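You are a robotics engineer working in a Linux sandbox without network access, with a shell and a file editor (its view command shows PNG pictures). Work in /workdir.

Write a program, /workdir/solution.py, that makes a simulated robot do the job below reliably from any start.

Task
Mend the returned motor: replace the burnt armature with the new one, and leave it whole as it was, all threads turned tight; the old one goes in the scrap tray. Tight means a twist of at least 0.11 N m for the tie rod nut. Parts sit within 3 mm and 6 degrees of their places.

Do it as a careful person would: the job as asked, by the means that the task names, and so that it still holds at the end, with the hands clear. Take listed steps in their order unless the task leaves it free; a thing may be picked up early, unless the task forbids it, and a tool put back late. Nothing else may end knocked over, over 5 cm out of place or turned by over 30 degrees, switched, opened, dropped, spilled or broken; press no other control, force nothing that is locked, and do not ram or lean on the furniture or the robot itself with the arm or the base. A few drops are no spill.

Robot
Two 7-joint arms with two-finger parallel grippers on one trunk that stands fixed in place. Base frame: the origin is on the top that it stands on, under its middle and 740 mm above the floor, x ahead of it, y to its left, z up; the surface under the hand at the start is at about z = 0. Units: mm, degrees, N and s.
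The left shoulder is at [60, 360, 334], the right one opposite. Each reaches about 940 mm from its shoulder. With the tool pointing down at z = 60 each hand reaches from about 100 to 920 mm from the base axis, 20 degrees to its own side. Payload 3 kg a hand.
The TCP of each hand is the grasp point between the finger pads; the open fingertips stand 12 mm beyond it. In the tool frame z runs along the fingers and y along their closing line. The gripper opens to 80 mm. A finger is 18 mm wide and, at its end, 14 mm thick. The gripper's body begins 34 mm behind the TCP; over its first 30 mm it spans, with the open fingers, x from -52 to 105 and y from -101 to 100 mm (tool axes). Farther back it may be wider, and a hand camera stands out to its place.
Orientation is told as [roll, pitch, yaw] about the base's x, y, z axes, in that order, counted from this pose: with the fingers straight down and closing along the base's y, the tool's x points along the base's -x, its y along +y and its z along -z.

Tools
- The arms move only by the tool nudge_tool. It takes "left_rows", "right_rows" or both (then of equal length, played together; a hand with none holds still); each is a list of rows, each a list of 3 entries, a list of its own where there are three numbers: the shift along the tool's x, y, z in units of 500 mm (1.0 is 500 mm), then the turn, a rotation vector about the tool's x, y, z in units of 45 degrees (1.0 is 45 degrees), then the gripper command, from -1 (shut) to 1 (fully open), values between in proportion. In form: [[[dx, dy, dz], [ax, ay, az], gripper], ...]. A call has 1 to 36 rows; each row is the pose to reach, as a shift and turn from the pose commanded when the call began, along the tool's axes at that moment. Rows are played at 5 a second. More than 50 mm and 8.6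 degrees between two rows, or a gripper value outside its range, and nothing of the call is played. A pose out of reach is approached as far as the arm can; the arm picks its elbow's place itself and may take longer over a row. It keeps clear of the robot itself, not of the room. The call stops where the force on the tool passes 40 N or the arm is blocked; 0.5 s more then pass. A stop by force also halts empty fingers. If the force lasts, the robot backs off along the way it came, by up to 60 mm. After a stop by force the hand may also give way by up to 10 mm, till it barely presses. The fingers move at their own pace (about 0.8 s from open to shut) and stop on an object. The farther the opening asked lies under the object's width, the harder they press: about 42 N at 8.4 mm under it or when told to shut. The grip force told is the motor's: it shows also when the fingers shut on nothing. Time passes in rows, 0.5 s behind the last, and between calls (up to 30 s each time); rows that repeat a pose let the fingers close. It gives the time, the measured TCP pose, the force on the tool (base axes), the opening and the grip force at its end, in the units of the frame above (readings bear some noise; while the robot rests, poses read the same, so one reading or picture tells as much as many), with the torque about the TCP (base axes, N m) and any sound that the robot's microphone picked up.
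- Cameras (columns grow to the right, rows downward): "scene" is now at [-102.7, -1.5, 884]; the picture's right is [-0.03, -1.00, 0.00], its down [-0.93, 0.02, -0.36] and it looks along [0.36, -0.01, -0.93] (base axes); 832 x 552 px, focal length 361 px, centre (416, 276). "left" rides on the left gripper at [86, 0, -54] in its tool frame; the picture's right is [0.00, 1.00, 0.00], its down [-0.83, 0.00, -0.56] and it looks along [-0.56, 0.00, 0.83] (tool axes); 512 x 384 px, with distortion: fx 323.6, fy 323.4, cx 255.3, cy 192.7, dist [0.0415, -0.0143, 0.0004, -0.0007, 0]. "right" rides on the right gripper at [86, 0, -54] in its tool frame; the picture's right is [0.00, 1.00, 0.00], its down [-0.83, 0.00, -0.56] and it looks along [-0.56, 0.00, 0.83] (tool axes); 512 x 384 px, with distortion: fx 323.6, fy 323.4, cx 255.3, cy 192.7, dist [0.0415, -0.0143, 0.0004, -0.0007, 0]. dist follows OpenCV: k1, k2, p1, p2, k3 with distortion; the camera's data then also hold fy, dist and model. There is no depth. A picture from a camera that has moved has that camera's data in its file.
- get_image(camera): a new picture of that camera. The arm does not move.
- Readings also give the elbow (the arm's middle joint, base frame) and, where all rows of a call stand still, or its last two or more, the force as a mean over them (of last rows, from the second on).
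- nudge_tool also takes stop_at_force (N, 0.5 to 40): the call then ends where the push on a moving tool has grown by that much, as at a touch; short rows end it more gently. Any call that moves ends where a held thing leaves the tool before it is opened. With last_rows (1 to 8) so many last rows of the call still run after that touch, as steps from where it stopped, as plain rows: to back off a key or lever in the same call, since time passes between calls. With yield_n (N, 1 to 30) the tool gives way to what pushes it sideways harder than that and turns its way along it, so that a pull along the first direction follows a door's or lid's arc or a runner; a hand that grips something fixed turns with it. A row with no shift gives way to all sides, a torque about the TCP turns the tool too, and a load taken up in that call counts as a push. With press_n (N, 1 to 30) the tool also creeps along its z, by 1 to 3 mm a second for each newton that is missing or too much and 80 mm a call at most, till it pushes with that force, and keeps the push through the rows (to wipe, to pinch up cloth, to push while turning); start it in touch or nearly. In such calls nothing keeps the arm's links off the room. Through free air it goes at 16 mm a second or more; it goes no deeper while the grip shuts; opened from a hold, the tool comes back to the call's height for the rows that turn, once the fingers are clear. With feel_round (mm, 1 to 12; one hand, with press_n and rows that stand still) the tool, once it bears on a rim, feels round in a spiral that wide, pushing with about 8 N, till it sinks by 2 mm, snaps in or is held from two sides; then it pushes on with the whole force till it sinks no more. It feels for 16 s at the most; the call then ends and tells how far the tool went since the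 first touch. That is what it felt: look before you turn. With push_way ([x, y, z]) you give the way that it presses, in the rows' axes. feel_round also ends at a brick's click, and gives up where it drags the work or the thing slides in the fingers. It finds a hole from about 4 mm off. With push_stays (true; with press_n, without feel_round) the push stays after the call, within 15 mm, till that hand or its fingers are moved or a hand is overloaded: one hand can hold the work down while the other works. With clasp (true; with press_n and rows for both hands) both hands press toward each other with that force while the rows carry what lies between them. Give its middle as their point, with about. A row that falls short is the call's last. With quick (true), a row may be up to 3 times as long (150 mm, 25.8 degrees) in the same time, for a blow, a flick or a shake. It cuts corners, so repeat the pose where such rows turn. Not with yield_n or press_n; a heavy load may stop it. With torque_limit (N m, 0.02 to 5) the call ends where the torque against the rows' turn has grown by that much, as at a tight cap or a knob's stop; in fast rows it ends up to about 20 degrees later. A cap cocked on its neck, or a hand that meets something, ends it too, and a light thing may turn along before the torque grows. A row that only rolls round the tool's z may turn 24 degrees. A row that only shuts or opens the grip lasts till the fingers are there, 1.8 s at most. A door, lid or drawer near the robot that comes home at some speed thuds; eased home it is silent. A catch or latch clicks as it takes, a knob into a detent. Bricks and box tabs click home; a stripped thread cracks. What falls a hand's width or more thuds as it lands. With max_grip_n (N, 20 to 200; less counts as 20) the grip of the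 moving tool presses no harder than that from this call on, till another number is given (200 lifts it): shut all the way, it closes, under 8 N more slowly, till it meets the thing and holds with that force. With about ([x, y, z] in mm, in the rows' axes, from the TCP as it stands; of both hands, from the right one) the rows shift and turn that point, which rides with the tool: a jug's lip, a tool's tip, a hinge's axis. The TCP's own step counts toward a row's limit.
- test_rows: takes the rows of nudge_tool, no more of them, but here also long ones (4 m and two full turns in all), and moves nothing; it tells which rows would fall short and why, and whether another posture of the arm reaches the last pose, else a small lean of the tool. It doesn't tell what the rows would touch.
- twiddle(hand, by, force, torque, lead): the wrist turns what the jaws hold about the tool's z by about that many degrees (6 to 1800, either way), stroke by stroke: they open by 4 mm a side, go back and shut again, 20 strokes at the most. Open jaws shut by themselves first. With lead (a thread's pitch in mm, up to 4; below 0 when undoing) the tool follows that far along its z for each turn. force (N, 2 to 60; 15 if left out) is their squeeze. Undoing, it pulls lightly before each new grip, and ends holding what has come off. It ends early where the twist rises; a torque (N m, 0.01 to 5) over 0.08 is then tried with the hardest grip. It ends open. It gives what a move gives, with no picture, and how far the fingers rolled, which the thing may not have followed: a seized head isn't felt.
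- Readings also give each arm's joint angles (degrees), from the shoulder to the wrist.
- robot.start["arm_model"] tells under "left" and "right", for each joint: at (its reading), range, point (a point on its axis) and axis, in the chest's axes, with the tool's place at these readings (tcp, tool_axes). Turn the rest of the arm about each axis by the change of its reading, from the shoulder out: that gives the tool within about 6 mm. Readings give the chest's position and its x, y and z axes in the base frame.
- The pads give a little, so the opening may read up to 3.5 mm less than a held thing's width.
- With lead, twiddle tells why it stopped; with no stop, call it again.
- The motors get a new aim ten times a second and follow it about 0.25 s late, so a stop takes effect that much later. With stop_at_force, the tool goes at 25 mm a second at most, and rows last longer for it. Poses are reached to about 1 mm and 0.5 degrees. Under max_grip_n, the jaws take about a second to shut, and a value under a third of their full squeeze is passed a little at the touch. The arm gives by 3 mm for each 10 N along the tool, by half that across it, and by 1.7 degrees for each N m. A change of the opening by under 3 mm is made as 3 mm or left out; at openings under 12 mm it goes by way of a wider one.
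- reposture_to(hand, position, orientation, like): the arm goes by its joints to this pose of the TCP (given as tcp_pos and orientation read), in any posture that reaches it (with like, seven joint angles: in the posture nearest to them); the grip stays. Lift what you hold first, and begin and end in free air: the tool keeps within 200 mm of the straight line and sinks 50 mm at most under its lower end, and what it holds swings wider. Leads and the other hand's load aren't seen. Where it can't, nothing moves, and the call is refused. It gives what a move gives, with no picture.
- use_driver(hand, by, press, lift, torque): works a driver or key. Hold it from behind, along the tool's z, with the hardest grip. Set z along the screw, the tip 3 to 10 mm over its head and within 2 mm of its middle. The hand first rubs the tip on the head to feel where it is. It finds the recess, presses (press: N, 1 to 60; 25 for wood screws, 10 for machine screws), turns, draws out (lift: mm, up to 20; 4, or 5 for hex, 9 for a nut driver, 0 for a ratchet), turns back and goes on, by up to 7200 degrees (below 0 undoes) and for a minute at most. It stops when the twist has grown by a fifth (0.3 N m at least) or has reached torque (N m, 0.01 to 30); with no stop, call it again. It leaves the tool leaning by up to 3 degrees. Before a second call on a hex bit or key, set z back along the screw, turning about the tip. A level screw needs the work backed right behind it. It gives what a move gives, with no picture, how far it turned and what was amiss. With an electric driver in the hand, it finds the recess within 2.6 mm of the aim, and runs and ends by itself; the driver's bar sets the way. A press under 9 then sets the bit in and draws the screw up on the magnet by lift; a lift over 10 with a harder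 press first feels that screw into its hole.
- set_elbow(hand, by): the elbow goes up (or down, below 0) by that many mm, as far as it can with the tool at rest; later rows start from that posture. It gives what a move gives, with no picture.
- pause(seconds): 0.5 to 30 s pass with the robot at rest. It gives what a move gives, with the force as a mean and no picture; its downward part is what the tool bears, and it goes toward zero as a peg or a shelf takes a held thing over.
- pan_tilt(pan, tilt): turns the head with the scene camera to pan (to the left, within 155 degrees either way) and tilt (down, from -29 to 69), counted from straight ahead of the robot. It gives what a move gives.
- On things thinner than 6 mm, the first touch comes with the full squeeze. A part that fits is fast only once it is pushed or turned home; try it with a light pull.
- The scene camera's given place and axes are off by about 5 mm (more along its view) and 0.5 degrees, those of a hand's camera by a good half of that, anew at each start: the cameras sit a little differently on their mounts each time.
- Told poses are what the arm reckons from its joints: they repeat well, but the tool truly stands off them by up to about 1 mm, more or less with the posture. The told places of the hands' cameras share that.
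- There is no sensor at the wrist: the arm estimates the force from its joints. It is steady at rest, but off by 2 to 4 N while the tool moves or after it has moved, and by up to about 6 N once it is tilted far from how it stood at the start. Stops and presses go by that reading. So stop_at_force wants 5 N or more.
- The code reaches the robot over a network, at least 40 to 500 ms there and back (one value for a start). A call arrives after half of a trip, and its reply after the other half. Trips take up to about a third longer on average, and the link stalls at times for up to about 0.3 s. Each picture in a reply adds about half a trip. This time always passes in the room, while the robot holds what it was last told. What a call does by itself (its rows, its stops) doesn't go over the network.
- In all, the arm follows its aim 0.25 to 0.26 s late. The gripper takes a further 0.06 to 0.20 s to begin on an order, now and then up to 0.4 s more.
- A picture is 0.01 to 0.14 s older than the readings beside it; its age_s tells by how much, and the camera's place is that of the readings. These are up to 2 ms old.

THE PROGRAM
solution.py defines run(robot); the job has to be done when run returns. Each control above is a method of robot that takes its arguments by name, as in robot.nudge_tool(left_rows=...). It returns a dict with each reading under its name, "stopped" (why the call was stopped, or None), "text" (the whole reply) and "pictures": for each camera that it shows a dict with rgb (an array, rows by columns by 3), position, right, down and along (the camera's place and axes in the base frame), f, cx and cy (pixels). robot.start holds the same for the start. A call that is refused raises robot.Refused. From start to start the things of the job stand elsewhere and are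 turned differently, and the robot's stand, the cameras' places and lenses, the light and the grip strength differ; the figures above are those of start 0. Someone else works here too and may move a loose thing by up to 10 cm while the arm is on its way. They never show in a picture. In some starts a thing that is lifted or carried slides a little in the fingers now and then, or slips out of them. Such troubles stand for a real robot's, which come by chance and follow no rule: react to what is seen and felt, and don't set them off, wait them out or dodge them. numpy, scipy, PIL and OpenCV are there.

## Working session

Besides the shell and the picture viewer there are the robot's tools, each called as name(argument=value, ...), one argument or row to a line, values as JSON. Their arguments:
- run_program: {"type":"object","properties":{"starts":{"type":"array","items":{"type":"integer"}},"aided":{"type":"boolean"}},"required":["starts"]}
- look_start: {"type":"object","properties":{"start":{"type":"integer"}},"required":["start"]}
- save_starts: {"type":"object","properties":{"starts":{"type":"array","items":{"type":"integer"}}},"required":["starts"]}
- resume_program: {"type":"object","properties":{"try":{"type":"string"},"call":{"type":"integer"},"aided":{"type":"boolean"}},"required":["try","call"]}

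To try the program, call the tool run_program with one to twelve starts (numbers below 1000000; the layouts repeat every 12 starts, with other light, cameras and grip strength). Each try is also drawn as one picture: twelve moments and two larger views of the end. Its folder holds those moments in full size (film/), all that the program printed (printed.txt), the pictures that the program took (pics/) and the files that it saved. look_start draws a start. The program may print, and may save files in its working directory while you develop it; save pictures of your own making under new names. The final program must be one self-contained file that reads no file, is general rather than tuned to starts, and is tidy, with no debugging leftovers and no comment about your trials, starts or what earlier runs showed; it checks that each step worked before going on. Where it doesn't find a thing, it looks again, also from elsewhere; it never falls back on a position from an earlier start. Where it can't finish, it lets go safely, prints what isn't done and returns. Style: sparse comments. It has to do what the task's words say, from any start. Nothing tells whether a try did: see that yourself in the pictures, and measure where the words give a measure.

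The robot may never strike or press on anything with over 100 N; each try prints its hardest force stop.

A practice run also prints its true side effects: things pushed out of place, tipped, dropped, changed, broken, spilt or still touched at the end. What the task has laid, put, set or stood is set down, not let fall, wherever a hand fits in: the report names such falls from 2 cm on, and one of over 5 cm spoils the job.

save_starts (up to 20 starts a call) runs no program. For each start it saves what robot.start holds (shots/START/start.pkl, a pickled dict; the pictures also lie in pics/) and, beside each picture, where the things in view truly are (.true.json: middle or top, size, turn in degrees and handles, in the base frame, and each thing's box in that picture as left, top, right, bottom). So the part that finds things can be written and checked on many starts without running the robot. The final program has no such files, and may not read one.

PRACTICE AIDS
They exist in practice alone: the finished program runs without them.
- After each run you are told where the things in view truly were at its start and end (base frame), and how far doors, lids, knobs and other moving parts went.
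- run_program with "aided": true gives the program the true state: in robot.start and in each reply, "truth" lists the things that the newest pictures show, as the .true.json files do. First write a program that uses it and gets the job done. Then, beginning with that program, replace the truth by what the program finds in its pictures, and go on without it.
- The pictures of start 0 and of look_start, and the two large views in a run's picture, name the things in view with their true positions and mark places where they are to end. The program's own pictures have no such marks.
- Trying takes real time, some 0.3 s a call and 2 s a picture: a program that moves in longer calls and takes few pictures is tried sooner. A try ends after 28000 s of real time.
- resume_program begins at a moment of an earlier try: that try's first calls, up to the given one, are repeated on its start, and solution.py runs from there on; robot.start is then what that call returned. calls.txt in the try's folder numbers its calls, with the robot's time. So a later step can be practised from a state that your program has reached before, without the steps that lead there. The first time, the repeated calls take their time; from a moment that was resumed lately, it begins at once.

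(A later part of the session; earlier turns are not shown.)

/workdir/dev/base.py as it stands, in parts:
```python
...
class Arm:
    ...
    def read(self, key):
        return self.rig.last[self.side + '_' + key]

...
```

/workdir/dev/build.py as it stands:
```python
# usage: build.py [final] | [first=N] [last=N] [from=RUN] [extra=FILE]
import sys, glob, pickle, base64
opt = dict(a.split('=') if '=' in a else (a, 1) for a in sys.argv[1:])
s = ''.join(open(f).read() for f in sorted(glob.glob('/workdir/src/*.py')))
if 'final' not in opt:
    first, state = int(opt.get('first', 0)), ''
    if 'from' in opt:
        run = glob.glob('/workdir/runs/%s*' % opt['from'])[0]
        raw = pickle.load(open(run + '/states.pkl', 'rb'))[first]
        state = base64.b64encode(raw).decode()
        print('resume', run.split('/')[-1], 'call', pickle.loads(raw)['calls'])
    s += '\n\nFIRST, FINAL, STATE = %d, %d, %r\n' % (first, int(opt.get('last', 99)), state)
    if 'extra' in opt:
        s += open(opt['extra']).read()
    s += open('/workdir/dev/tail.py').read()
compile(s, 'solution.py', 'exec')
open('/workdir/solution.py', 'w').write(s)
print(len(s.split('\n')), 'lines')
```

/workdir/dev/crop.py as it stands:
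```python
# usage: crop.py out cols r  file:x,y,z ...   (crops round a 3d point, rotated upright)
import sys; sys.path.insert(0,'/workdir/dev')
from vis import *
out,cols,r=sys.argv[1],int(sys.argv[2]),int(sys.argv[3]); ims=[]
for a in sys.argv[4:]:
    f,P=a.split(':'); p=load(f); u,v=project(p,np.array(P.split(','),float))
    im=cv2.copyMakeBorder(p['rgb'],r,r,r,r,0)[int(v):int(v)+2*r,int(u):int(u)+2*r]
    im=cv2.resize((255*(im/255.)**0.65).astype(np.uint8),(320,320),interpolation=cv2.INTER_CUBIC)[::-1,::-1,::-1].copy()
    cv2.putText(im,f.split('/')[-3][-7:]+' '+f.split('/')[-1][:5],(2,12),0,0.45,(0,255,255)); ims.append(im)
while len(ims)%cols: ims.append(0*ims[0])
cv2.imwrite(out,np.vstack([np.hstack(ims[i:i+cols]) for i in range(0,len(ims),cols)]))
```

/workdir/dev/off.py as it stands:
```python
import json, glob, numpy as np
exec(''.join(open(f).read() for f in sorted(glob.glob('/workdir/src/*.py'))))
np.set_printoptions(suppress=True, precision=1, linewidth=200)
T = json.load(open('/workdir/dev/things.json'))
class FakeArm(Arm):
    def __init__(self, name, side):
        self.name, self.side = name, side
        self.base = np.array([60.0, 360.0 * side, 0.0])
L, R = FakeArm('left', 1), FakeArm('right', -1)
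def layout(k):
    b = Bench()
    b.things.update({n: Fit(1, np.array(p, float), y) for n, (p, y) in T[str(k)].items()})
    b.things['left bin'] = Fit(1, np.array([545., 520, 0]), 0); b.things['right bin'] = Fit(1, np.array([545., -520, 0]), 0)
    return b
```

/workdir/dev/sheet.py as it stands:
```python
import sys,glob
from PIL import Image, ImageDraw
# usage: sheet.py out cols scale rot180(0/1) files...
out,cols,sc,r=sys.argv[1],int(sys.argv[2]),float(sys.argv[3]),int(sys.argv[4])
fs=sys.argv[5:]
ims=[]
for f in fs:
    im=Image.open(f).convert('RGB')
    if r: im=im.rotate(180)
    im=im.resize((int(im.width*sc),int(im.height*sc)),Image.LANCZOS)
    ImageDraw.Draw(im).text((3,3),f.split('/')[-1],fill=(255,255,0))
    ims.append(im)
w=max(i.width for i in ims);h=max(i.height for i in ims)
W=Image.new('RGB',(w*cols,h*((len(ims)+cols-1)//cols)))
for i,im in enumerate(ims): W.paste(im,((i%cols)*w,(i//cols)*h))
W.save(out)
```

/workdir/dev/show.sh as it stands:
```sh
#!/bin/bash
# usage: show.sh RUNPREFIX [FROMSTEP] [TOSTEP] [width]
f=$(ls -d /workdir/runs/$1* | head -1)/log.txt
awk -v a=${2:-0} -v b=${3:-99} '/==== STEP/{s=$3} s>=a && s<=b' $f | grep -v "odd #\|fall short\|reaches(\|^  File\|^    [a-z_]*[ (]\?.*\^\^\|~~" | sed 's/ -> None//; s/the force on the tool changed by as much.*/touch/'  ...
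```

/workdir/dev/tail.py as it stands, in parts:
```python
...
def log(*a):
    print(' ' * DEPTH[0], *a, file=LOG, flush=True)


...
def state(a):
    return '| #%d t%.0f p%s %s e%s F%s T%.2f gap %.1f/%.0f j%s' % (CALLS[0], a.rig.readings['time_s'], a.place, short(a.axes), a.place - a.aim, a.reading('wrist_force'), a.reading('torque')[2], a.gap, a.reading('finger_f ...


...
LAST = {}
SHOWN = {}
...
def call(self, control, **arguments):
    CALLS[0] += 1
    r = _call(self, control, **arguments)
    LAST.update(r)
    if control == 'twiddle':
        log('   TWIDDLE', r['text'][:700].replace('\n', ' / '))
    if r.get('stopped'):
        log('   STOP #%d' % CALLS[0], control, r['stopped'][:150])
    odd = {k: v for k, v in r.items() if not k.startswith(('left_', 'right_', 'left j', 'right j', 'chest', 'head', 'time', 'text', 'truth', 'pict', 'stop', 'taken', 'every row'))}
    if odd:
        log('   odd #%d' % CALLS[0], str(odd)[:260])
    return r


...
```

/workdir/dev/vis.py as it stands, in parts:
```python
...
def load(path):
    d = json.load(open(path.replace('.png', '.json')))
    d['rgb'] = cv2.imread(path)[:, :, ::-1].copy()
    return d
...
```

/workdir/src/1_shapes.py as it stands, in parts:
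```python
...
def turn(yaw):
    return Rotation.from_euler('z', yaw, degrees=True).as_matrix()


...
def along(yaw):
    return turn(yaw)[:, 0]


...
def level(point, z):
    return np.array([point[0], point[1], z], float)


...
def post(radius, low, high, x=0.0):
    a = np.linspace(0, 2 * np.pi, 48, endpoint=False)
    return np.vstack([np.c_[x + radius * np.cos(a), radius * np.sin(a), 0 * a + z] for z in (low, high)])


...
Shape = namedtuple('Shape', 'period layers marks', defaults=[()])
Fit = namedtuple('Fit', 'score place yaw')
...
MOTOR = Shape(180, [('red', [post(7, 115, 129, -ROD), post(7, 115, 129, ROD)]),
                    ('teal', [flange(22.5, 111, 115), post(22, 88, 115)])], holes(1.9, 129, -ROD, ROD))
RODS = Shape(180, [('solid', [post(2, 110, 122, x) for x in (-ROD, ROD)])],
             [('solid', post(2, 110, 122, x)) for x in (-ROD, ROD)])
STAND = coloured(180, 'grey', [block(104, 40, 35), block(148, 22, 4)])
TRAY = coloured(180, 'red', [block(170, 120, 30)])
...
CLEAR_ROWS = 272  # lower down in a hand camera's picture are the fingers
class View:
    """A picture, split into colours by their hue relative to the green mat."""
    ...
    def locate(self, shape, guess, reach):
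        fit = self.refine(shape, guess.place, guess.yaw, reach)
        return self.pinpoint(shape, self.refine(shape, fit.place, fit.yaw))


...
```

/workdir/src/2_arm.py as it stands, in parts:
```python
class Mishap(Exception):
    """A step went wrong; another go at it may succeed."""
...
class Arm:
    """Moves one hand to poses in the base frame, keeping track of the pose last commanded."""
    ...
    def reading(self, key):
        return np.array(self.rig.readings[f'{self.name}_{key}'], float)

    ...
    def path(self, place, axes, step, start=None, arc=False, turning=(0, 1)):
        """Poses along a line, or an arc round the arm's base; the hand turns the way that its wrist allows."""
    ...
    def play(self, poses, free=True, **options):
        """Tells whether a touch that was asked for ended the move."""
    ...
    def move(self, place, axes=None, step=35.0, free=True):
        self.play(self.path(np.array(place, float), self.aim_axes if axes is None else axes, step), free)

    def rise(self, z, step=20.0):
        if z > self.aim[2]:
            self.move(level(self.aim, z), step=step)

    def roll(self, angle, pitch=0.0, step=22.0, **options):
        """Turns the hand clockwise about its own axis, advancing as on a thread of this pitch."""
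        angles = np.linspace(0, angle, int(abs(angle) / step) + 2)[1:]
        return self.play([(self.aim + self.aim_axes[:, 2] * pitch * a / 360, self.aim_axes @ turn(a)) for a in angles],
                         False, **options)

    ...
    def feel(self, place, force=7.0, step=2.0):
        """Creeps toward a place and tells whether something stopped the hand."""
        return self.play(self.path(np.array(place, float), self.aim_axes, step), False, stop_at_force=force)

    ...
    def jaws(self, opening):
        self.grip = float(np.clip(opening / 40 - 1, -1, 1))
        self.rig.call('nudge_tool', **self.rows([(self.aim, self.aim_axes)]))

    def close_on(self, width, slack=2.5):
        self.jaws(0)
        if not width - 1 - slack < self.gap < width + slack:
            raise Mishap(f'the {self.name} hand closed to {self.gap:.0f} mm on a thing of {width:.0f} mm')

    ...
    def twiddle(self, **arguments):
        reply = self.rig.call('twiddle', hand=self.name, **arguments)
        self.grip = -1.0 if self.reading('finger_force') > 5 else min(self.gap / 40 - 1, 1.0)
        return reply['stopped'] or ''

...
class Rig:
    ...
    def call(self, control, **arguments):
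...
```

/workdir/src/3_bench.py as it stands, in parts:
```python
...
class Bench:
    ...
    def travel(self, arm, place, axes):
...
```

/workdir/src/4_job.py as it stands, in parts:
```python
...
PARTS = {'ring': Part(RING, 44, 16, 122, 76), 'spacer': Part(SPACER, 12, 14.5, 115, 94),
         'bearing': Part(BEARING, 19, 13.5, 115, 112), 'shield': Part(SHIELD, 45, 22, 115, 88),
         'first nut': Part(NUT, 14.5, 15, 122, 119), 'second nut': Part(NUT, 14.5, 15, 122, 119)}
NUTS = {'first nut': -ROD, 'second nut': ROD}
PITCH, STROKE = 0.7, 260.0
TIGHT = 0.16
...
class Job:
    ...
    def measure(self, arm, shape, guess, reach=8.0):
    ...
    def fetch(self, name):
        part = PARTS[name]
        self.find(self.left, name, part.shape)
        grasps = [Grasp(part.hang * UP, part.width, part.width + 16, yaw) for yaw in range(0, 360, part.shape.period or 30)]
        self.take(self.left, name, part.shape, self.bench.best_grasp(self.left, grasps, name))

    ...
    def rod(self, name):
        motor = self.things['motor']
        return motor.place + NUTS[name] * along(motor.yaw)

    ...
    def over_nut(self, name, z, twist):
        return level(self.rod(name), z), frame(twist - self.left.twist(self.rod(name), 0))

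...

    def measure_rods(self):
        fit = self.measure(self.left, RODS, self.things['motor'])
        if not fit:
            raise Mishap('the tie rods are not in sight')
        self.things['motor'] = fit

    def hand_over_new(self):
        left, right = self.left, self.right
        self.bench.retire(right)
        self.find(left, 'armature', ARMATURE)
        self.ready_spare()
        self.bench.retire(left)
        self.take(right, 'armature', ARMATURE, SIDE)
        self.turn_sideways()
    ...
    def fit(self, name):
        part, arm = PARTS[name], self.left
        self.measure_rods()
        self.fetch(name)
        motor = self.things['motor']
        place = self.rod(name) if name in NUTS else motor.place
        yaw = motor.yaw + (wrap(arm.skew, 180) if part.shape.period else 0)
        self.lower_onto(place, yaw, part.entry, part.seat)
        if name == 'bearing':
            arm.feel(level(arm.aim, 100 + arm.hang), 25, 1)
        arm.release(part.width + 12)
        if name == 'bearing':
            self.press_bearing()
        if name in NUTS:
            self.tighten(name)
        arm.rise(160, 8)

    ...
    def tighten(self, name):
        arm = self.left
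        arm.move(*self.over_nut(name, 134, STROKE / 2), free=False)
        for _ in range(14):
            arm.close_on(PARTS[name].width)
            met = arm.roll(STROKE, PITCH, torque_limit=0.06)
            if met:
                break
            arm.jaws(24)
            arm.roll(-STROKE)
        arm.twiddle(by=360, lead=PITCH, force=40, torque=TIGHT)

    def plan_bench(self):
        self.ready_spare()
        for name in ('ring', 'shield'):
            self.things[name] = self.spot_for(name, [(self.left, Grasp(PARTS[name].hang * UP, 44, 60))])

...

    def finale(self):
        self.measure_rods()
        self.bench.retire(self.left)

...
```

```bash
cd /workdir && ls runs/031_start7/pics | grep png | tr '\n' ' '; python dev/crop.py /tmp/a.png 2 50 runs/031_start7/pics/586_left.png:209,50,118 runs/031_start7/pics/589_left.png:209,50,118 ; cat dev/vis.py | head -40
```

```text
503_left.png 506_left.png 512_left.png 515_left.png 522_left.png 543_left.png 547_left.png 553_left.png 556_left.png 562_left.png 576_left.png 580_left.png 583_left.png 586_left.png 589_left.png 592_left.png 593_left.png 594_right.png 595_scene.png import numpy as np, cv2, json
def load(path):
    d = json.load(open(path.replace('.png', '.json')))
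    d['rgb'] = cv2.imread(path)[:, :, ::-1].copy()
    return d
def project(pic, P):
    A = np.array([pic['right'], pic['down'], pic['along']], float)
    c = (np.asarray(P, float) - pic['position']) @ A.T
    x, y = c[..., 0] / c[..., 2], c[..., 1] / c[..., 2]
    k1, k2, p1, p2, k3 = pic.get('dist', [0] * 5)
    r2 = x * x + y * y; s = 1 + k1 * r2 + k2 * r2 * r2
    xd = x * s + 2 * p1 * x * y + p2 * (r2 + 2 * x * x); yd = y * s + p1 * (r2 + 2 * y * y) + 2 * p2 * x * y
    return np.stack([pic['f'] * xd + pic['cx'], pic.get('fy', pic['f']) * yd + pic['cy']], -1)
def ortho(pic, o, u, v, ru, rv, res, grid=5):
    U, V = np.meshgrid(np.arange(-ru, ru, res), np.arange(-rv, rv, res))
    P = np.array(o, float) + U[..., None] * np.array(u, float) + V[..., None] * np.array(v, float)
    m = project(pic, P).astype(np.float32)
    im = cv2.remap(pic['rgb'], m[..., 0], m[..., 1], cv2.INTER_CUBIC)
    im = (255 * (im / 255.) ** 0.7).astype(np.uint8)
    if grid:
        for a in np.arange(-(ru // grid) * grid, ru, grid):
            for b in np.arange(-(rv // grid) * grid, rv, grid):
                cv2.circle(im, (int((a + ru) / res), int((b + rv) / res)), 2 if (a == 0 or b == 0) else 1, (255, 255, 0) if a % 10 == 0 and b % 10 == 0 else (0, 200, 255), -1)
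    return im
```

View /tmp/a.png

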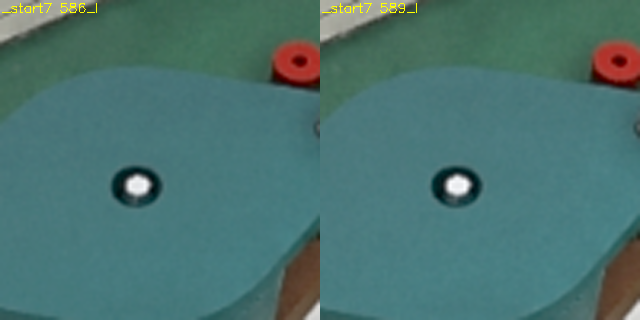

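```bash
cd /workdir && python dev/sheet.py /tmp/a.png 2 1.2 0 runs/031_start7/pics/583_left.png runs/031_start7/pics/586_left.png && cat > /tmp/t1.py <<'EOF'
import sys; sys.path.insert(0,'/workdir/dev')
exec(open('/workdir/dev/off.py').read())
import vis, pickle
np.set_printoptions(precision=2)
st=pickle.loads(pickle.load(open('/workdir/runs/031_start7/states.pkl','rb'))[17])
shift=st['arms'][0]['camera_shift']; motor=Fit(*st['things']['motor']); print(shift,motor)
TIPS=Shape(0,[('steel',[post(2,116,122)])],[('steel',post(2,116,122))])
for n in (576,580,583,586,589,592):
    p=vis.load(f'/workdir/runs/031_start7/pics/{n}_left.png')
    A=np.array([p['right'],p['down'],p['along']]); M=np.array([[0,1,0],[-.83,0,-.56],[-.56,0,.83]])
    axes=A.T@M
    v=View(p,axes@shift,CLEAR_ROWS)
    print(n,p['position'],[v.locate(TIPS,Fit(0,motor.place+s*31*along(motor.yaw),0),6) for s in (-1,1)])
EOF
python /tmp/t1.py
```

```text
[-0.91 -2.89 -1.61] Fit(score=0.7687044739723206, place=array([209.04,  50.26,   0.  ]), yaw=np.float64(-89.85497292820358))
576 [126.9, 79.0, 232.3] [Fit(score=0.9576747417449951, place=array([207.96,  81.2 ,   0.  ]), yaw=np.float64(0.0)), Fit(score=0.9431217908859253, place=array([208.05,  20.21,   0.  ]), yaw=np.float64(0.0))]
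580 [289.6, 21.9, 232.8] [Fit(score=0.9334918260574341, place=array([209.7 ,  80.57,   0.  ]), yaw=np.float64(0.0)), Fit(score=0.9124374985694885, place=array([209.69,  19.44,   0.  ]), yaw=np.float64(0.0))]
583 [289.6, 22.1, 232.7] [Fit(score=0.924487829208374, place=array([209.7 ,  80.59,   0.  ]), yaw=np.float64(0.0)), Fit(score=0.9308387041091919, place=array([209.7 ,  19.52,   0.  ]), yaw=np.float64(0.0))]
586 [127.2, 79.4, 233.2] [Fit(score=0.9640751481056213, place=array([208.06,  81.11,   0.  ]), yaw=np.float64(0.0)), Fit(score=0.9528922438621521, place=array([207.96,  20.22,   0.  ]), yaw=np.float64(0.0))]
589 [127.3, 79.5, 233.2] [Fit(score=0.9650299549102783, place=array([208.1,  81.1,   0. ]), yaw=np.float64(0.0)), Fit(score=0.9545996189117432, place=array([208.09,  20.19,   0.  ]), yaw=np.float64(0.0))]
592 [289.4, 21.8, 232.9] [Fit(score=0.9208834171295166, place=array([209.84,  80.82,   0.  ]), yaw=np.float64(0.0)), Fit(score=0.9046035408973694, place=array([209.87,  19.69,   0.  ]), yaw=np.float64(0.0))]
```

View /tmp/a.png

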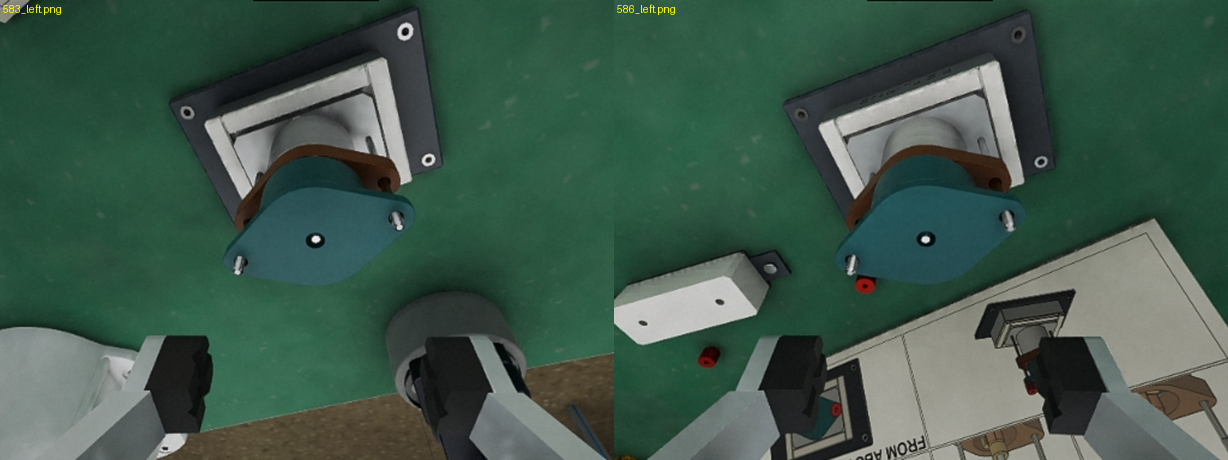

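```bash
cd /workdir && python - <<'EOF'
import re
p='src/1_shapes.py'; s=open(p).read()
s=s.replace("""STAND = coloured""","""ROD_TIP = Shape(0, [('steel', [post(2, 116, 122)])], [('steel', post(2, 116, 122))])
STAND = coloured""")
open(p,'w').write(s)
p='src/4_job.py'; s=open(p).read()
s=s.replace("""    def measure_rods(self):
        fit = self.measure(self.left, RODS, self.things['motor'])
        if not fit:
            raise Mishap('the tie rods are not in sight')
        self.things['motor'] = fit
""","""    def measure_rods(self):
        fit = self.measure(self.left, RODS, self.things['motor'])
        if not fit:
            raise Mishap('the tie rods are not in sight')
        self.things['motor'] = fit

    def measure_rod(self, name):
        motor = self.things['motor']
        tip = self.measure(self.left, ROD_TIP, Fit(0, self.rod(name), 0))
        if not tip:
            raise Mishap('the tie rod is not in sight')
        self.things['motor'] = motor._replace(place=motor.place + tip.place - self.rod(name))
""")
s=s.replace("""        self.measure_rods()
        self.fetch(name)
""","""        self.measure_rod(name) if name in NUTS else self.measure_rods()
        self.fetch(name)
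""")
s=s.replace("""    def finale(self):
        self.measure_rods()
""","""    def finale(self):
        self.measure(self.left, MOTOR, self.things['motor'])
""")
open(p,'w').write(s)
EOF
python dev/build.py first=17 from=031_start7
```

```text
resume 031_start7 call 516
1291 lines
```

resume_program(
  try="031_start7",
  call=516,
  aided=true,
)

```text
start 7: the program ran to its end; ended at 1321 s after 107 calls; force stops 0; side effects: none; picture: runs/032_start7/film.png
truly, at the start (base frame, mm): motor housing middle [210.0, 50.0, 76.0], turned -90.0 degrees; new armature middle [236.0, -38.0, 15.0], turned -162.0 degrees; brush ring middle [210.0, 50.0, 82.0], turned -90.0 degrees; end shield middle [210.0, 50.0, 101.0], turned -90.0 degrees; tie rod nut middle [210.0, 81.0, 122.0], turned -90.0 degrees; tie rod nut middle [210.0, 19.0, 122.0], turned -90.0 degrees; scrap tray top [321.0, 361.0, 4.0], turned -87.0 degrees; returned motor leaflet middle [457.0, -4.0, 133.0], turned -78.0 degrees; parts bin middle [545.0, 570.0, 35.0], turned -90.0 degrees; scrap tray middle [321.0, 361.0, 15.0], turned -87.0 degrees
truly, at the end (base frame, mm): motor housing middle [209.0, 50.0, 76.0], turned -90.0 degrees; new armature middle [209.0, 50.0, 64.0], turned 165.0 degrees; brush ring middle [209.0, 50.0, 82.0], turned -90.0 degrees; end shield middle [209.0, 50.0, 102.0], turned -90.0 degrees; tie rod nut middle [209.0, 81.0, 125.0], turned -133.0 degrees; tie rod nut middle [210.0, 19.0, 125.0], turned -128.0 degrees; burnt armature middle [320.0, 365.0, 19.0], turned 140.0 degrees; scrap tray top [321.0, 361.0, 4.0], turned -87.0 degrees
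Trouble at "fit the second nut": the second nut has moved
```

```bash
cd /workdir && bash dev/show.sh 032_start7 17 19 420 | grep -v "reposture\|locate\|look()" | sed 's/ypr\[[^]]*\] e\[[^]]*\]//; s/  */ /g' | cut -c1-420
```

```text
 ==== STEP 17 fit the second nut after call 516 t 1111.3
 > fit(second nut)
 > measure_rod(second nut)
 > measure(L ROD_TIP Fit(0.00 [209.12 19.26 0. ] 0.0))
 truth motor housing [210.0, 50.0, 76.0] yaw -90.0 tilt 0
 truth new armature [209.0, 50.0, 64.0] yaw 164.0 tilt 0
 truth brush ring [209.0, 50.0, 82.0] yaw -90.0 tilt 0
 truth rear bearing [209.0, 49.0, 105.0] yaw 90.0 tilt 1
 truth end shield [209.0, 50.0, 102.0] yaw -90.0 tilt 0
 truth tie rod nut [304.0, -31.0, 7.0] yaw -32.0 tilt 0
 truth tie rod nut [341.0, -199.0, 7.0] yaw -33.0 tilt 0
 truth scrap tray [321.0, 361.0, 15.0] yaw -87.0 tilt 0
 < measure -> Fit(0.93 [209.06 19.43 0. ] 0.0) 
 > fetch(second nut)
 > find(L second nut NUT)
 > measure(L NUT Fit(10.49 [ 340. -198. 0.] 0.0) 14)
 < measure -> Fit(0.83 [ 340.27 -198.61 0. ] 0.0) 
 best_grasp(L [12] second nut) -> Grasp([ 0. 0. 15.] [14.5 30.5 0. 0. 0. 0. ]) 
 > take(L second nut NUT Grasp([ 0. 0. 15.] [14.5 30.5 0. 0. 0. 0. ]))
 > confirm(L second nut NUT)
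 truth tie rod nut [338.0, -117.0, 7.0] yaw -34.0 tilt 0
 !! confirm(L second nut NUT) the second nut has moved 
 !! take(L second nut NUT Grasp([ 0. 0. 15.] [14.5 30.5 0. 0. 0. 0. ])) the second nut has moved 
 !! fetch(second nut) the second nut has moved 
 !! fit(second nut) the second nut has moved 
 > recover()
 ==== STEP 17 fit the second nut after call 534 t 1134.9
 > fit(second nut)
 > measure_rod(second nut)
 > measure(L ROD_TIP Fit(0.00 [209.06 19.43 0. ] 0.0))
 < measure -> Fit(0.94 [209.12 19.23 0. ] 0.0) 
 > fetch(second nut)
 > find(L second nut NUT)
 > measure(L NUT Fit(0.83 [ 340.27 -198.61 0. ] 0.0) 14)
 search(NUT [ 340.27 -198.61 0. ] 160 <function Job.sightings.<locals>.<lambda> at 0x7fb2c794ba60>) -> Fit(0.94 [ 338.35 -116.3 0. ] 0.0) 
 > measure(L NUT Fit(0.94 [ 338.35 -116.3 0. ] 0.0) 14)
 < measure -> Fit(0.83 [ 337.83 -116.83 0. ] 0.0) 
 best_grasp(L [12] second nut) -> Grasp([ 0. 0. 15.] [14.5 30.5 0. 0. 0. 0. ]) 
 > take(L second nut NUT Grasp([ 0. 0. 15.] [14.5 30.5 0. 0. 0. 0. ]))
 > confirm(L second nut NUT)
 L.feel([ 337.83 -116.83 15. ]) -> False | #562 t1178 p[ 337.8 -117. 15. ] F[2.1 3.4 1.3] T0.17 gap 30.2/0 j[ 99 -36 49 26]
 L.close_on(14.50) | #563 t1179 p[ 337.9 -117. 15.1] F[1.2 2.5 1.3] T0.11 gap 13.9/39 j[ 99 -36 49 27]
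 L.hold(second nut Fit(0.83 [ 337.83 -116.83 0. ] 0.0)) | #563 t1179 p[ 337.9 -117. 15.1] F[1.2 2.5 1.3] T0.11 gap 13.9/39 j[ 99 -36 49 27]
 > lower_onto([209.12 19.23 0. ] -89.85 122 119)
 L.settle([209.12 19.23 124. ] ypr[-89.9 0. 0. ] [ 0.05 0. 15.1 ]) | #575 t1201 p[209.2 19.5 139.1] F[1. 1.9 1.5] T0.16 gap 13.9/38 j[ 59 7 1 -24]
 STOP #576 nudge_tool stopped in row 6 (left hand): touch
 L.feel([209.37 19.16 131.1 ] 6 1.50) -> True | #576 t1203 p[209.5 19.3 134.1] F[0.8 3.9 1.2] T0.09 gap 13.9/39 j[ 59 7 1 -24]
 L.release(26.50) | #577 t1204 p[209.5 19.3 134. ] F[0.7 3.7 0.5] T0.10 gap 26.7/0 j[ 59 7 1 -24]
 > tighten(second nut)
 L.close_on(14.50) | #579 t1209 p[209.1 19.4 133.7] F[0.9 1.7 0.5] T0.09 gap 13.9/39 j[48 18 5 81]
 STOP #580 nudge_tool stopped in row 2 (left hand): the torque grew by the amount asked; the commanded pose is now the measured one
 L.roll(260.00 0.70 torque_limit=0.06) -> True | #580 t1210 p[209.2 19.4 133.6] F[0.5 3.7 1.5] T0.09 gap 13.9/39 j[48 19 5 78]
 TWIDDLE time_s: 1228.9 / left_tcp_pos: [209.5, 18.9, 132.9] / left_orientation: [-0.1, -0.3, -164.7] / left_wrist_force: [1.3, 2.9, 0.0] / left_mean force: [1.33, 2.96, 0.11] / left_torque: [-0.11, 0.2, 0.13] / left_finger_gap: 22.9 / left_finger_force: 0.0 / left_joint angles: [57.0, -5.6, 9.8, 161.3, 2.9, 24.4, -100.6] / left_elbow: [76.0, 310.0, 656.0] / right_tcp_pos: [10.1, -919.5, 399.6] / right_orientati
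 L.twiddle(by=360 lead=0.70 force=40 torque=0.16) -> | #581 t1229 p[209.5 18.9 132.9] F[1.3 2.9 0. ] T0.13 gap 22.9/0 j[ 57 9 2 -100]
 ==== STEP 18 fit the first nut after call 582 t 1230.4
 > fit(first nut)
 > measure_rod(first nut)
 > measure(L ROD_TIP Fit(0.00 [208.96 81.23 0. ] 0.0))
 truth new armature [209.0, 50.0, 64.0] yaw 163.0 tilt 0
 truth rear bearing [209.0, 49.0, 105.0] yaw 90.0 tilt 0
 truth tie rod nut [210.0, 19.0, 125.0] yaw -128.0 tilt 0
 < measure -> Fit(0.93 [209.22 81.26 0. ] 0.0) 
 > fetch(first nut)
 > find(L first nut NUT)
 > measure(L NUT Fit(12.45 [304. -30. 0.] 0.0) 14)
 < measure -> Fit(0.85 [303.02 -30.39 0. ] 0.0) 
 best_grasp(L [12] first nut) -> Grasp([ 0. 0. 15.] [14.5 30.5 0. 0. 0. 0. ]) 
 > take(L first nut NUT Grasp([ 0. 0. 15.] [14.5 30.5 0. 0. 0. 0. ]))
 > confirm(L first nut NUT)
 L.feel([303.02 -30.39 15. ]) -> False | #601 t1263 p[303.1 -30.2 14.9] F[0.9 2.5 1.9] T0.10 gap 30.7/0 j[ 28 22 -41 88]
 L.close_on(14.50) | #602 t1264 p[303. -30.2 14.9] F[0.9 2.5 2. ] T0.09 gap 13.9/39 j[ 28 22 -41 88]
 L.hold(first nut Fit(0.85 [303.02 -30.39 0. ] 0.0)) | #602 t1264 p[303. -30.2 14.9] F[0.9 2.5 2. ] T0.09 gap 13.9/39 j[ 28 22 -41 88]
 > lower_onto([209.22 81.26 0. ] -89.85 122 119)
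 L.settle([209.22 81.26 124. ] ypr[-89.9 0. 0. ] [ 0.01 -0. 14.9 ]) | #607 t1274 p[209.2 81.3 139.7] F[1.5 3.5 2.7] T0.16 gap 13.9/39 j[ 34 33 22 -42]
 STOP #608 nudge_tool stopped in row 6 (left hand): touch
 L.feel([209.45 81.25 130.9 ] 6 1.50) -> True | #608 t1276 p[209.3 81.5 134. ] F[1.3 3.7 2.1] T0.18 gap 13.9/39 j[ 34 33 21 -42]
 L.release(26.50) | #609 t1277 p[209.3 81.5 133.9] F[1.2 3.3 1.8] T0.18 gap 27.0/0 j[ 34 33 21 -42]
 > tighten(first nut)
 L.close_on(14.50) | #611 t1282 p[209. 81.2 133.7] F[-0.2 3.6 1.4] T0.05 gap 13.9/40 j[18 54 38 59]
 STOP #612 nudge_tool stopped in row 2 (left hand): the torque grew by the amount asked; the commanded pose is now the measured one
 L.roll(260.00 0.70 torque_limit=0.06) -> True | #612 t1283 p[209. 81.4 133.6] F[-0.6 2.6 1.7] T0.07 gap 13.9/39 j[19 53 37 49]
 TWIDDLE time_s: 1302.8 / left_tcp_pos: [209.8, 81.2, 133.0] / left_orientation: [0.0, -0.3, -167.6] / left_wrist_force: [0.1, 3.3, 1.5] / left_mean force: [0.04, 3.2, 0.9] / left_torque: [-0.2, 0.03, 0.18] / left_finger_gap: 22.9 / left_finger_force: 0.2 / left_joint angles: [70.2, -14.5, -10.4, 171.1, -5.8, 23.4, -102.1] / left_elbow: [74.0, 366.0, 660.0] / right_tcp_pos: [10.1, -919.5, 399.6] / right_orientat
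 L.twiddle(by=360 lead=0.70 force=40 torque=0.16) -> | #613 t1303 p[209.8 81.2 133. ] F[0.1 3.3 1.5] T0.18 gap 22.9/0 j[ 70 -10 -5 -102]
 ==== STEP 19 clear the hands after call 614 t 1304.3
 > finale()
 > measure(L MOTOR Fit(0.77 [209.29 50.26 0. ] -89.9))
 truth motor housing [209.0, 50.0, 76.0] yaw -90.0 tilt 0
 truth new armature [209.0, 50.0, 64.0] yaw 165.0 tilt 0
 truth rear bearing [209.0, 50.0, 105.0] yaw 92.0 tilt 0
 truth tie rod nut [209.0, 81.0, 125.0] yaw -133.0 tilt 0
 < measure -> Fit(0.58 [208.7 50.13 0. ] -90.7) 
 ==== END calls 623 t 1321.0
```

```bash
cd /workdir && python - <<'EOF'
p='dev/tail.py'; s=open(p).read()
s=s.replace("""log('   TWIDDLE', r['text'][:700].replace('\\n', ' / '))""","""log('   TWIDDLE', ' / '.join(l for l in r['text'].split('\\n') if not l.startswith(('left_', 'right_', 'chest', 'head', 'time', 'truth')))[:500])""")
open(p,'w').write(s)
p='src/4_job.py'; s=open(p).read()
old=s[s.index("        for _ in range(14):\n            arm.close_on(PARTS[name].width)"):s.index("    def plan_bench")]
new="""        for _ in range(7):
            arm.close_on(PARTS[name].width)
            met = arm.roll(STROKE, PITCH, torque_limit=0.2)
            arm.jaws(24)
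            arm.move(*self.over_nut(name, arm.aim[2], STROKE / 2), free=False) if met else arm.roll(-STROKE)
            if met:
                break
        for _ in range(6):
            if arm.twiddle(by=720, lead=PITCH, force=40, torque=TIGHT):
                break
        arm.rise(150, 8)
        arm.jaws(0)
        arm.feel(level(self.rod(name), 135))

"""
s=s.replace(old,new)
open(p,'w').write(s)
EOF
python dev/build.py first=17 from=031_start7
```

```text
resume 031_start7 call 516
1296 lines
```

resume_program(
  try="031_start7",
  call=516,
  aided=true,
)

```text
start 7: the program ran to its end; ended at 1447 s after 162 calls; force stops 0; side effects: none; picture: runs/033_start7/film.png
truly, at the start (base frame, mm): motor housing middle [210.0, 50.0, 76.0], turned -90.0 degrees; new armature middle [236.0, -38.0, 15.0], turned -162.0 degrees; brush ring middle [210.0, 50.0, 82.0], turned -90.0 degrees; end shield middle [210.0, 50.0, 101.0], turned -90.0 degrees; tie rod nut middle [210.0, 81.0, 122.0], turned -90.0 degrees; tie rod nut middle [210.0, 19.0, 122.0], turned -90.0 degrees; scrap tray top [321.0, 361.0, 4.0], turned -87.0 degrees; returned motor leaflet middle [457.0, -4.0, 133.0], turned -78.0 degrees; parts bin middle [545.0, 570.0, 35.0], turned -90.0 degrees; scrap tray middle [321.0, 361.0, 15.0], turned -87.0 degrees
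truly, at the end (base frame, mm): motor housing middle [210.0, 50.0, 76.0], turned -89.0 degrees; new armature middle [209.0, 50.0, 64.0], turned 165.0 degrees; brush ring middle [210.0, 51.0, 82.0], turned -90.0 degrees; end shield middle [211.0, 50.0, 102.0], turned -90.0 degrees; tie rod nut middle [210.0, 81.0, 123.0], turned 50.0 degrees; tie rod nut middle [211.0, 19.0, 122.0], turned 168.0 degrees; burnt armature middle [320.0, 365.0, 19.0], turned 140.0 degrees; scrap tray top [321.0, 361.0, 4.0], turned -87.0 degrees
Trouble at "fit the second nut": the second nut has moved
```

```bash
cd /workdir && bash dev/show.sh 033_start7 17 19 620 | awk '/> tighten/{p=1} /==== STEP/{p=0} p' | grep -v "reposture\|locate\|look()\|close_on" | sed 's/ypr\[[^]]*\] e\[[^]]*\]//; s/  */ /g' | cut -c1-520; grep -A25 "STEP 19" runs/033_start7/log.txt | cut -c1-200 | grep "truth\|measure"
```

```text
 > tighten(second nut)
 L.roll(260.00 0.70 torque_limit=0.20) -> False | #575 t1204 p[208.7 19.5 133.5] F[0.8 1.1 0.2] T0.14 gap 14.2/39 j[ 67 0 0 -174]
 L.roll(-260.00) -> False | #577 t1208 p[208.6 20.1 133.1] F[0.2 1.6 1.5] T0.13 gap 24.1/0 j[47 19 5 81]
 L.roll(260.00 0.70 torque_limit=0.20) -> False | #579 t1212 p[208.9 19.2 132.7] F[3. 1.9 0.1] T0.05 gap 13.9/39 j[ 66 0 0 -174]
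 L.roll(-260.00) -> False | #581 t1217 p[208.4 20. 132.6] F[0.9 2.8 0.9] T0.10 gap 23.8/0 j[47 20 5 81]
 L.roll(260.00 0.70 torque_limit=0.20) -> False | #583 t1222 p[208.8 19.5 132.9] F[ 1. -1. 0.9] T0.09 gap 13.9/39 j[ 71 -5 -1 -173]
 L.roll(-260.00) -> False | #585 t1226 p[208.5 20.2 132.3] F[-0.3 3.2 -0.4] T0.04 gap 23.8/0 j[46 21 5 82]
 L.roll(260.00 0.70 torque_limit=0.20) -> False | #587 t1232 p[208.8 19.1 131.9] F[1.4 1.3 0.8] T0.10 gap 14.2/39 j[ 71 -5 -1 -173]
 L.roll(-260.00) -> False | #589 t1236 p[208.6 20.3 131.7] F[0.6 2.6 0.9] T0.03 gap 24.1/0 j[46 21 5 82]
 L.roll(260.00 0.70 torque_limit=0.20) -> False | #591 t1240 p[209. 19.3 131.2] F[0.9 1.6 1.4] T0.09 gap 14.2/39 j[ 70 -4 -1 -173]
 L.roll(-260.00) -> False | #593 t1244 p[208.1 19.9 131.5] F[0.4 2.8 1.9] T0.08 gap 24.1/0 j[45 21 5 82]
 L.roll(260.00 0.70 torque_limit=0.20) -> False | #595 t1249 p[208.3 19.3 131.5] F[3.6 1.1 1.4] T0.02 gap 14.2/38 j[ 69 -3 -1 -173]
 L.roll(-260.00) -> False | #597 t1253 p[208.2 19.9 130.6] F[1.1 2.7 0.3] T0.10 gap 24.1/0 j[51 16 3 83]
 L.roll(260.00 0.70 torque_limit=0.20) -> False | #599 t1257 p[208.9 19.5 130.9] F[ 3.1 -0.1 1.6] T0.04 gap 13.9/39 j[ 67 -1 0 -174]
 L.roll(-260.00) -> False | #601 t1262 p[208.3 20.2 130.6] F[2. 3.4 1.2] T-0.03 gap 23.8/0 j[49 18 4 82]
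 TWIDDLE fingers rolled: 382.0 / strokes: 4 / stopped: the twist at the wrist rose to the torque asked for
 STOP #602 twiddle the twist at the wrist rose to the torque asked for
 L.twiddle(by=720 lead=0.70 force=40 torque=0.16) -> the twist at the wrist rose to the torque asked for | #602 t1290 p[209.6 19. 128.9] F[-0.2 3.7 1.2] T0.11 gap 23.2/0 j[ 55 11 2 -106]
 STOP #605 nudge_tool stopped in row 7 (left hand): touch
 L.feel([209.01 19.34 135. ]) -> True | #605 t1295 p[209.7 19.1 141. ] F[1. 1.9 1.2] T0.09 gap 0.0/29 j[ 55 11 3 -107]
 > tighten(first nut)
 L.roll(260.00 0.70 torque_limit=0.20) -> False | #638 t1357 p[209.9 81. 133.7] F[1.1 1.7 0.3] T0.12 gap 13.9/39 j[ 87 -31 -20 -161]
 L.roll(-260.00) -> False | #640 t1361 p[210.3 81.5 133.9] F[0.9 2.4 0.1] T0.07 gap 23.8/0 j[46 18 12 77]
 L.roll(260.00 0.70 torque_limit=0.20) -> False | #642 t1365 p[209.8 80.9 133.1] F[ 0.1 4.8 -0.8] T-0.01 gap 13.9/39 j[ 88 -32 -20 -161]
 L.roll(-260.00) -> False | #644 t1369 p[210. 80.9 133.6] F[0.7 3. 1.2] T0.07 gap 24.1/0 j[47 18 11 77]
 L.roll(260.00 0.70 torque_limit=0.20) -> False | #646 t1374 p[210. 81.3 132.7] F[1.1 3. 1.1] T0.12 gap 14.2/39 j[ 86 -30 -19 -162]
 L.roll(-260.00) -> False | #648 t1378 p[209.9 81.6 132.4] F[-0.6 3. 1.4] T-0.02 gap 24.4/0 j[47 18 11 77]
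 L.roll(260.00 0.70 torque_limit=0.20) -> False | #650 t1383 p[209.4 81.7 131.9] F[1.4 3.8 0.5] T0.04 gap 14.2/39 j[ 86 -30 -19 -161]
 L.roll(-260.00) -> False | #652 t1388 p[210.5 80.7 132.2] F[0. 2.3 1.8] T0.12 gap 24.1/0 j[47 17 10 78]
 L.roll(260.00 0.70 torque_limit=0.20) -> False | #654 t1392 p[209.6 81.5 131.5] F[0.2 2.6 0.9] T-0.01 gap 13.9/39 j[ 87 -31 -19 -161]
 L.roll(-260.00) -> False | #656 t1396 p[209.8 81.4 131.7] F[1.5 2.5 0.8] T0.07 gap 23.8/0 j[45 19 12 77]
 L.roll(260.00 0.70 torque_limit=0.20) -> False | #658 t1400 p[209.4 81.3 131.1] F[ 0.7 2.1 -0.6] T0.07 gap 13.9/39 j[ 87 -31 -20 -161]
 L.roll(-260.00) -> False | #660 t1405 p[209.9 81.1 131.2] F[ 0.7 4.6 -0.8] T0.09 gap 23.8/0 j[46 18 11 77]
 STOP #662 nudge_tool stopped in row 4 (left hand): the torque grew by the amount asked; the commanded pose is now the measured one
 L.roll(260.00 0.70 torque_limit=0.20) -> True | #662 t1408 p[209.8 81.2 131. ] F[0.3 3.4 1.3] T0.08 gap 13.9/39 j[55 7 5 20]
 TWIDDLE fingers rolled: 12.0 / strokes: 2 / stopped: the twist at the wrist rose to the torque asked for
 STOP #665 twiddle the twist at the wrist rose to the torque asked for
 L.twiddle(by=720 lead=0.70 force=40 torque=0.16) -> the twist at the wrist rose to the torque asked for | #665 t1423 p[210.1 81.3 130.6] F[0.2 2.6 0.5] T0.12 gap 23.8/0 j[47 17 11 62]
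 STOP #668 nudge_tool stopped in row 7 (left hand): touch
 L.feel([210.06 80.98 135. ]) -> True | #668 t1428 p[210.8 80.6 142.2] F[0.2 3.7 0.3] T0.08 gap 0.0/30 j[47 17 11 62]
  > measure(L MOTOR Fit(0.77 [210.14  49.98   0.  ] -89.9))
         truth motor housing [210.0, 50.0, 76.0] yaw -89.0 tilt 0
         truth new armature [209.0, 50.0, 64.0] yaw 165.0 tilt 0
         truth brush ring [210.0, 51.0, 82.0] yaw -90.0 tilt 0
         truth end shield [211.0, 50.0, 102.0] yaw -90.0 tilt 1
         truth tie rod nut [210.0, 81.0, 123.0] yaw 50.0 tilt 0
         truth tie rod nut [211.0, 19.0, 122.0] yaw 168.0 tilt 0
  < measure -> Fit(0.71 [209.57  50.6    0.  ] -89.5) 
```

View /workdir/runs/033_start7/film.png

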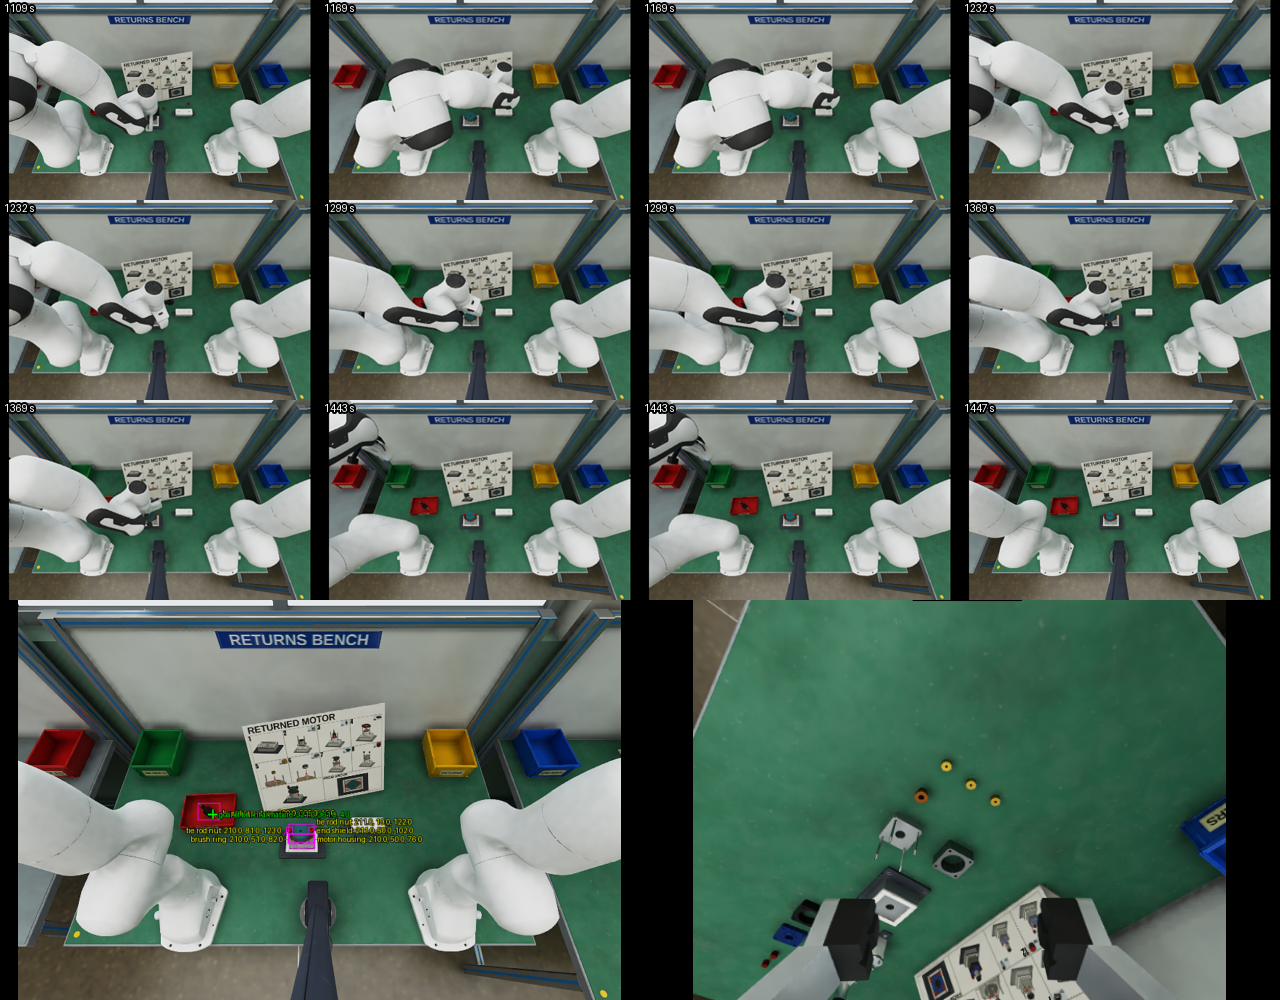

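```bash
cd /workdir
cat > dev/x_nut.py <<'EOF'

def finale(self):
    arm = self.left
    def peek():
        SHOWN.clear()
        self.rig.call('get_image', camera='left')
        log('      ', [(t['name'][:10], t['centre'][2], t['yaw'], t.get('tilt')) for t in LAST['truth'] if 'nut' in t['name'] or 'shield' in t['name']])
    def top(name):
        arm.rise(150, 8); arm.jaws(0)
        arm.move(level(self.rod(name), 144), step=4); arm.move(level(self.rod(name), 138.5), step=1.5, free=False)
        log('TOP', name, state(arm)); arm.rise(155, 8); peek()
    def to(name, twist):
        arm.rise(155, 8); arm.jaws(24)
        self.bench.travel(arm, *self.over_nut(name, 160, twist)); arm.feel(level(self.rod(name), 130))
    def ramp_torque(step, n):
        arm.close_on(14.5)
        out = []
        for k in range(n):
            Arm.play(arm, [(arm.aim, arm.aim_axes @ turn(step))] * 2, False)
            out.append('%.1f:%.2f' % (arm.yaw, arm.reading('torque')[2]))
        log('RAMP', ' '.join(out)); arm.jaws(24)
    to('second nut', 0); ramp_torque(-3, 16); peek()
    arm.close_on(14.5); arm.roll(-60); arm.jaws(24); top('second nut')
    to('first nut', 100)
    arm.twiddle(by=720, lead=PITCH); top('first nut')
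    to('first nut', 100)
    arm.twiddle(by=720, lead=PITCH, force=40, torque=0.16); top('first nut')
    to('second nut', 100)
    arm.twiddle(by=720, lead=PITCH, force=40, torque=0.16); top('second nut')
    to('second nut', 0); ramp_torque(3, 6); peek()
    for t in (0.2, 0.3, 0.4, 0.6, 0.9):
        to('second nut', 100)
        arm.twiddle(by=180, lead=PITCH, force=40, torque=t); peek()
    to('first nut', 0); ramp_torque(-2, 16); peek()
Job.finale = finale
EOF
python dev/build.py first=19 from=033_start7 extra=dev/x_nut.py
```

```text
resume 033_start7 call 669
1331 lines
```

resume_program(
  try="033_start7",
  call=669,
  aided=true,
)

```text
start 7: the program ran to its end; ended at 2066 s after 246 calls; force stops 2, the hardest at 40 N; side effects: none; picture: runs/034_start7/film.png
truly, at the start (base frame, mm): motor housing middle [210.0, 50.0, 76.0], turned -90.0 degrees; new armature middle [236.0, -38.0, 15.0], turned -162.0 degrees; brush ring middle [210.0, 50.0, 82.0], turned -90.0 degrees; end shield middle [210.0, 50.0, 101.0], turned -90.0 degrees; tie rod nut middle [210.0, 81.0, 122.0], turned -90.0 degrees; tie rod nut middle [210.0, 19.0, 122.0], turned -90.0 degrees; scrap tray top [321.0, 361.0, 4.0], turned -87.0 degrees; returned motor leaflet middle [457.0, -4.0, 133.0], turned -78.0 degrees; parts bin middle [545.0, 570.0, 35.0], turned -90.0 degrees; scrap tray middle [321.0, 361.0, 15.0], turned -87.0 degrees
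truly, at the end (base frame, mm): motor housing middle [210.0, 50.0, 76.0], turned -89.0 degrees; new armature middle [209.0, 50.0, 64.0], turned 166.0 degrees; brush ring middle [210.0, 50.0, 82.0], turned -88.0 degrees; end shield middle [210.0, 50.0, 101.0], turned -90.0 degrees; tie rod nut middle [210.0, 81.0, 122.0], turned -89.0 degrees; tie rod nut middle [211.0, 19.0, 122.0], turned -163.0 degrees; returned motor leaflet middle [457.0, -4.0, 133.0], turned -78.0 degrees; scrap tray middle [321.0, 361.0, 15.0], turned -87.0 degrees
Trouble at "clear the hands": the left hand met something
Trouble at "clear the hands": the left hand met something
```

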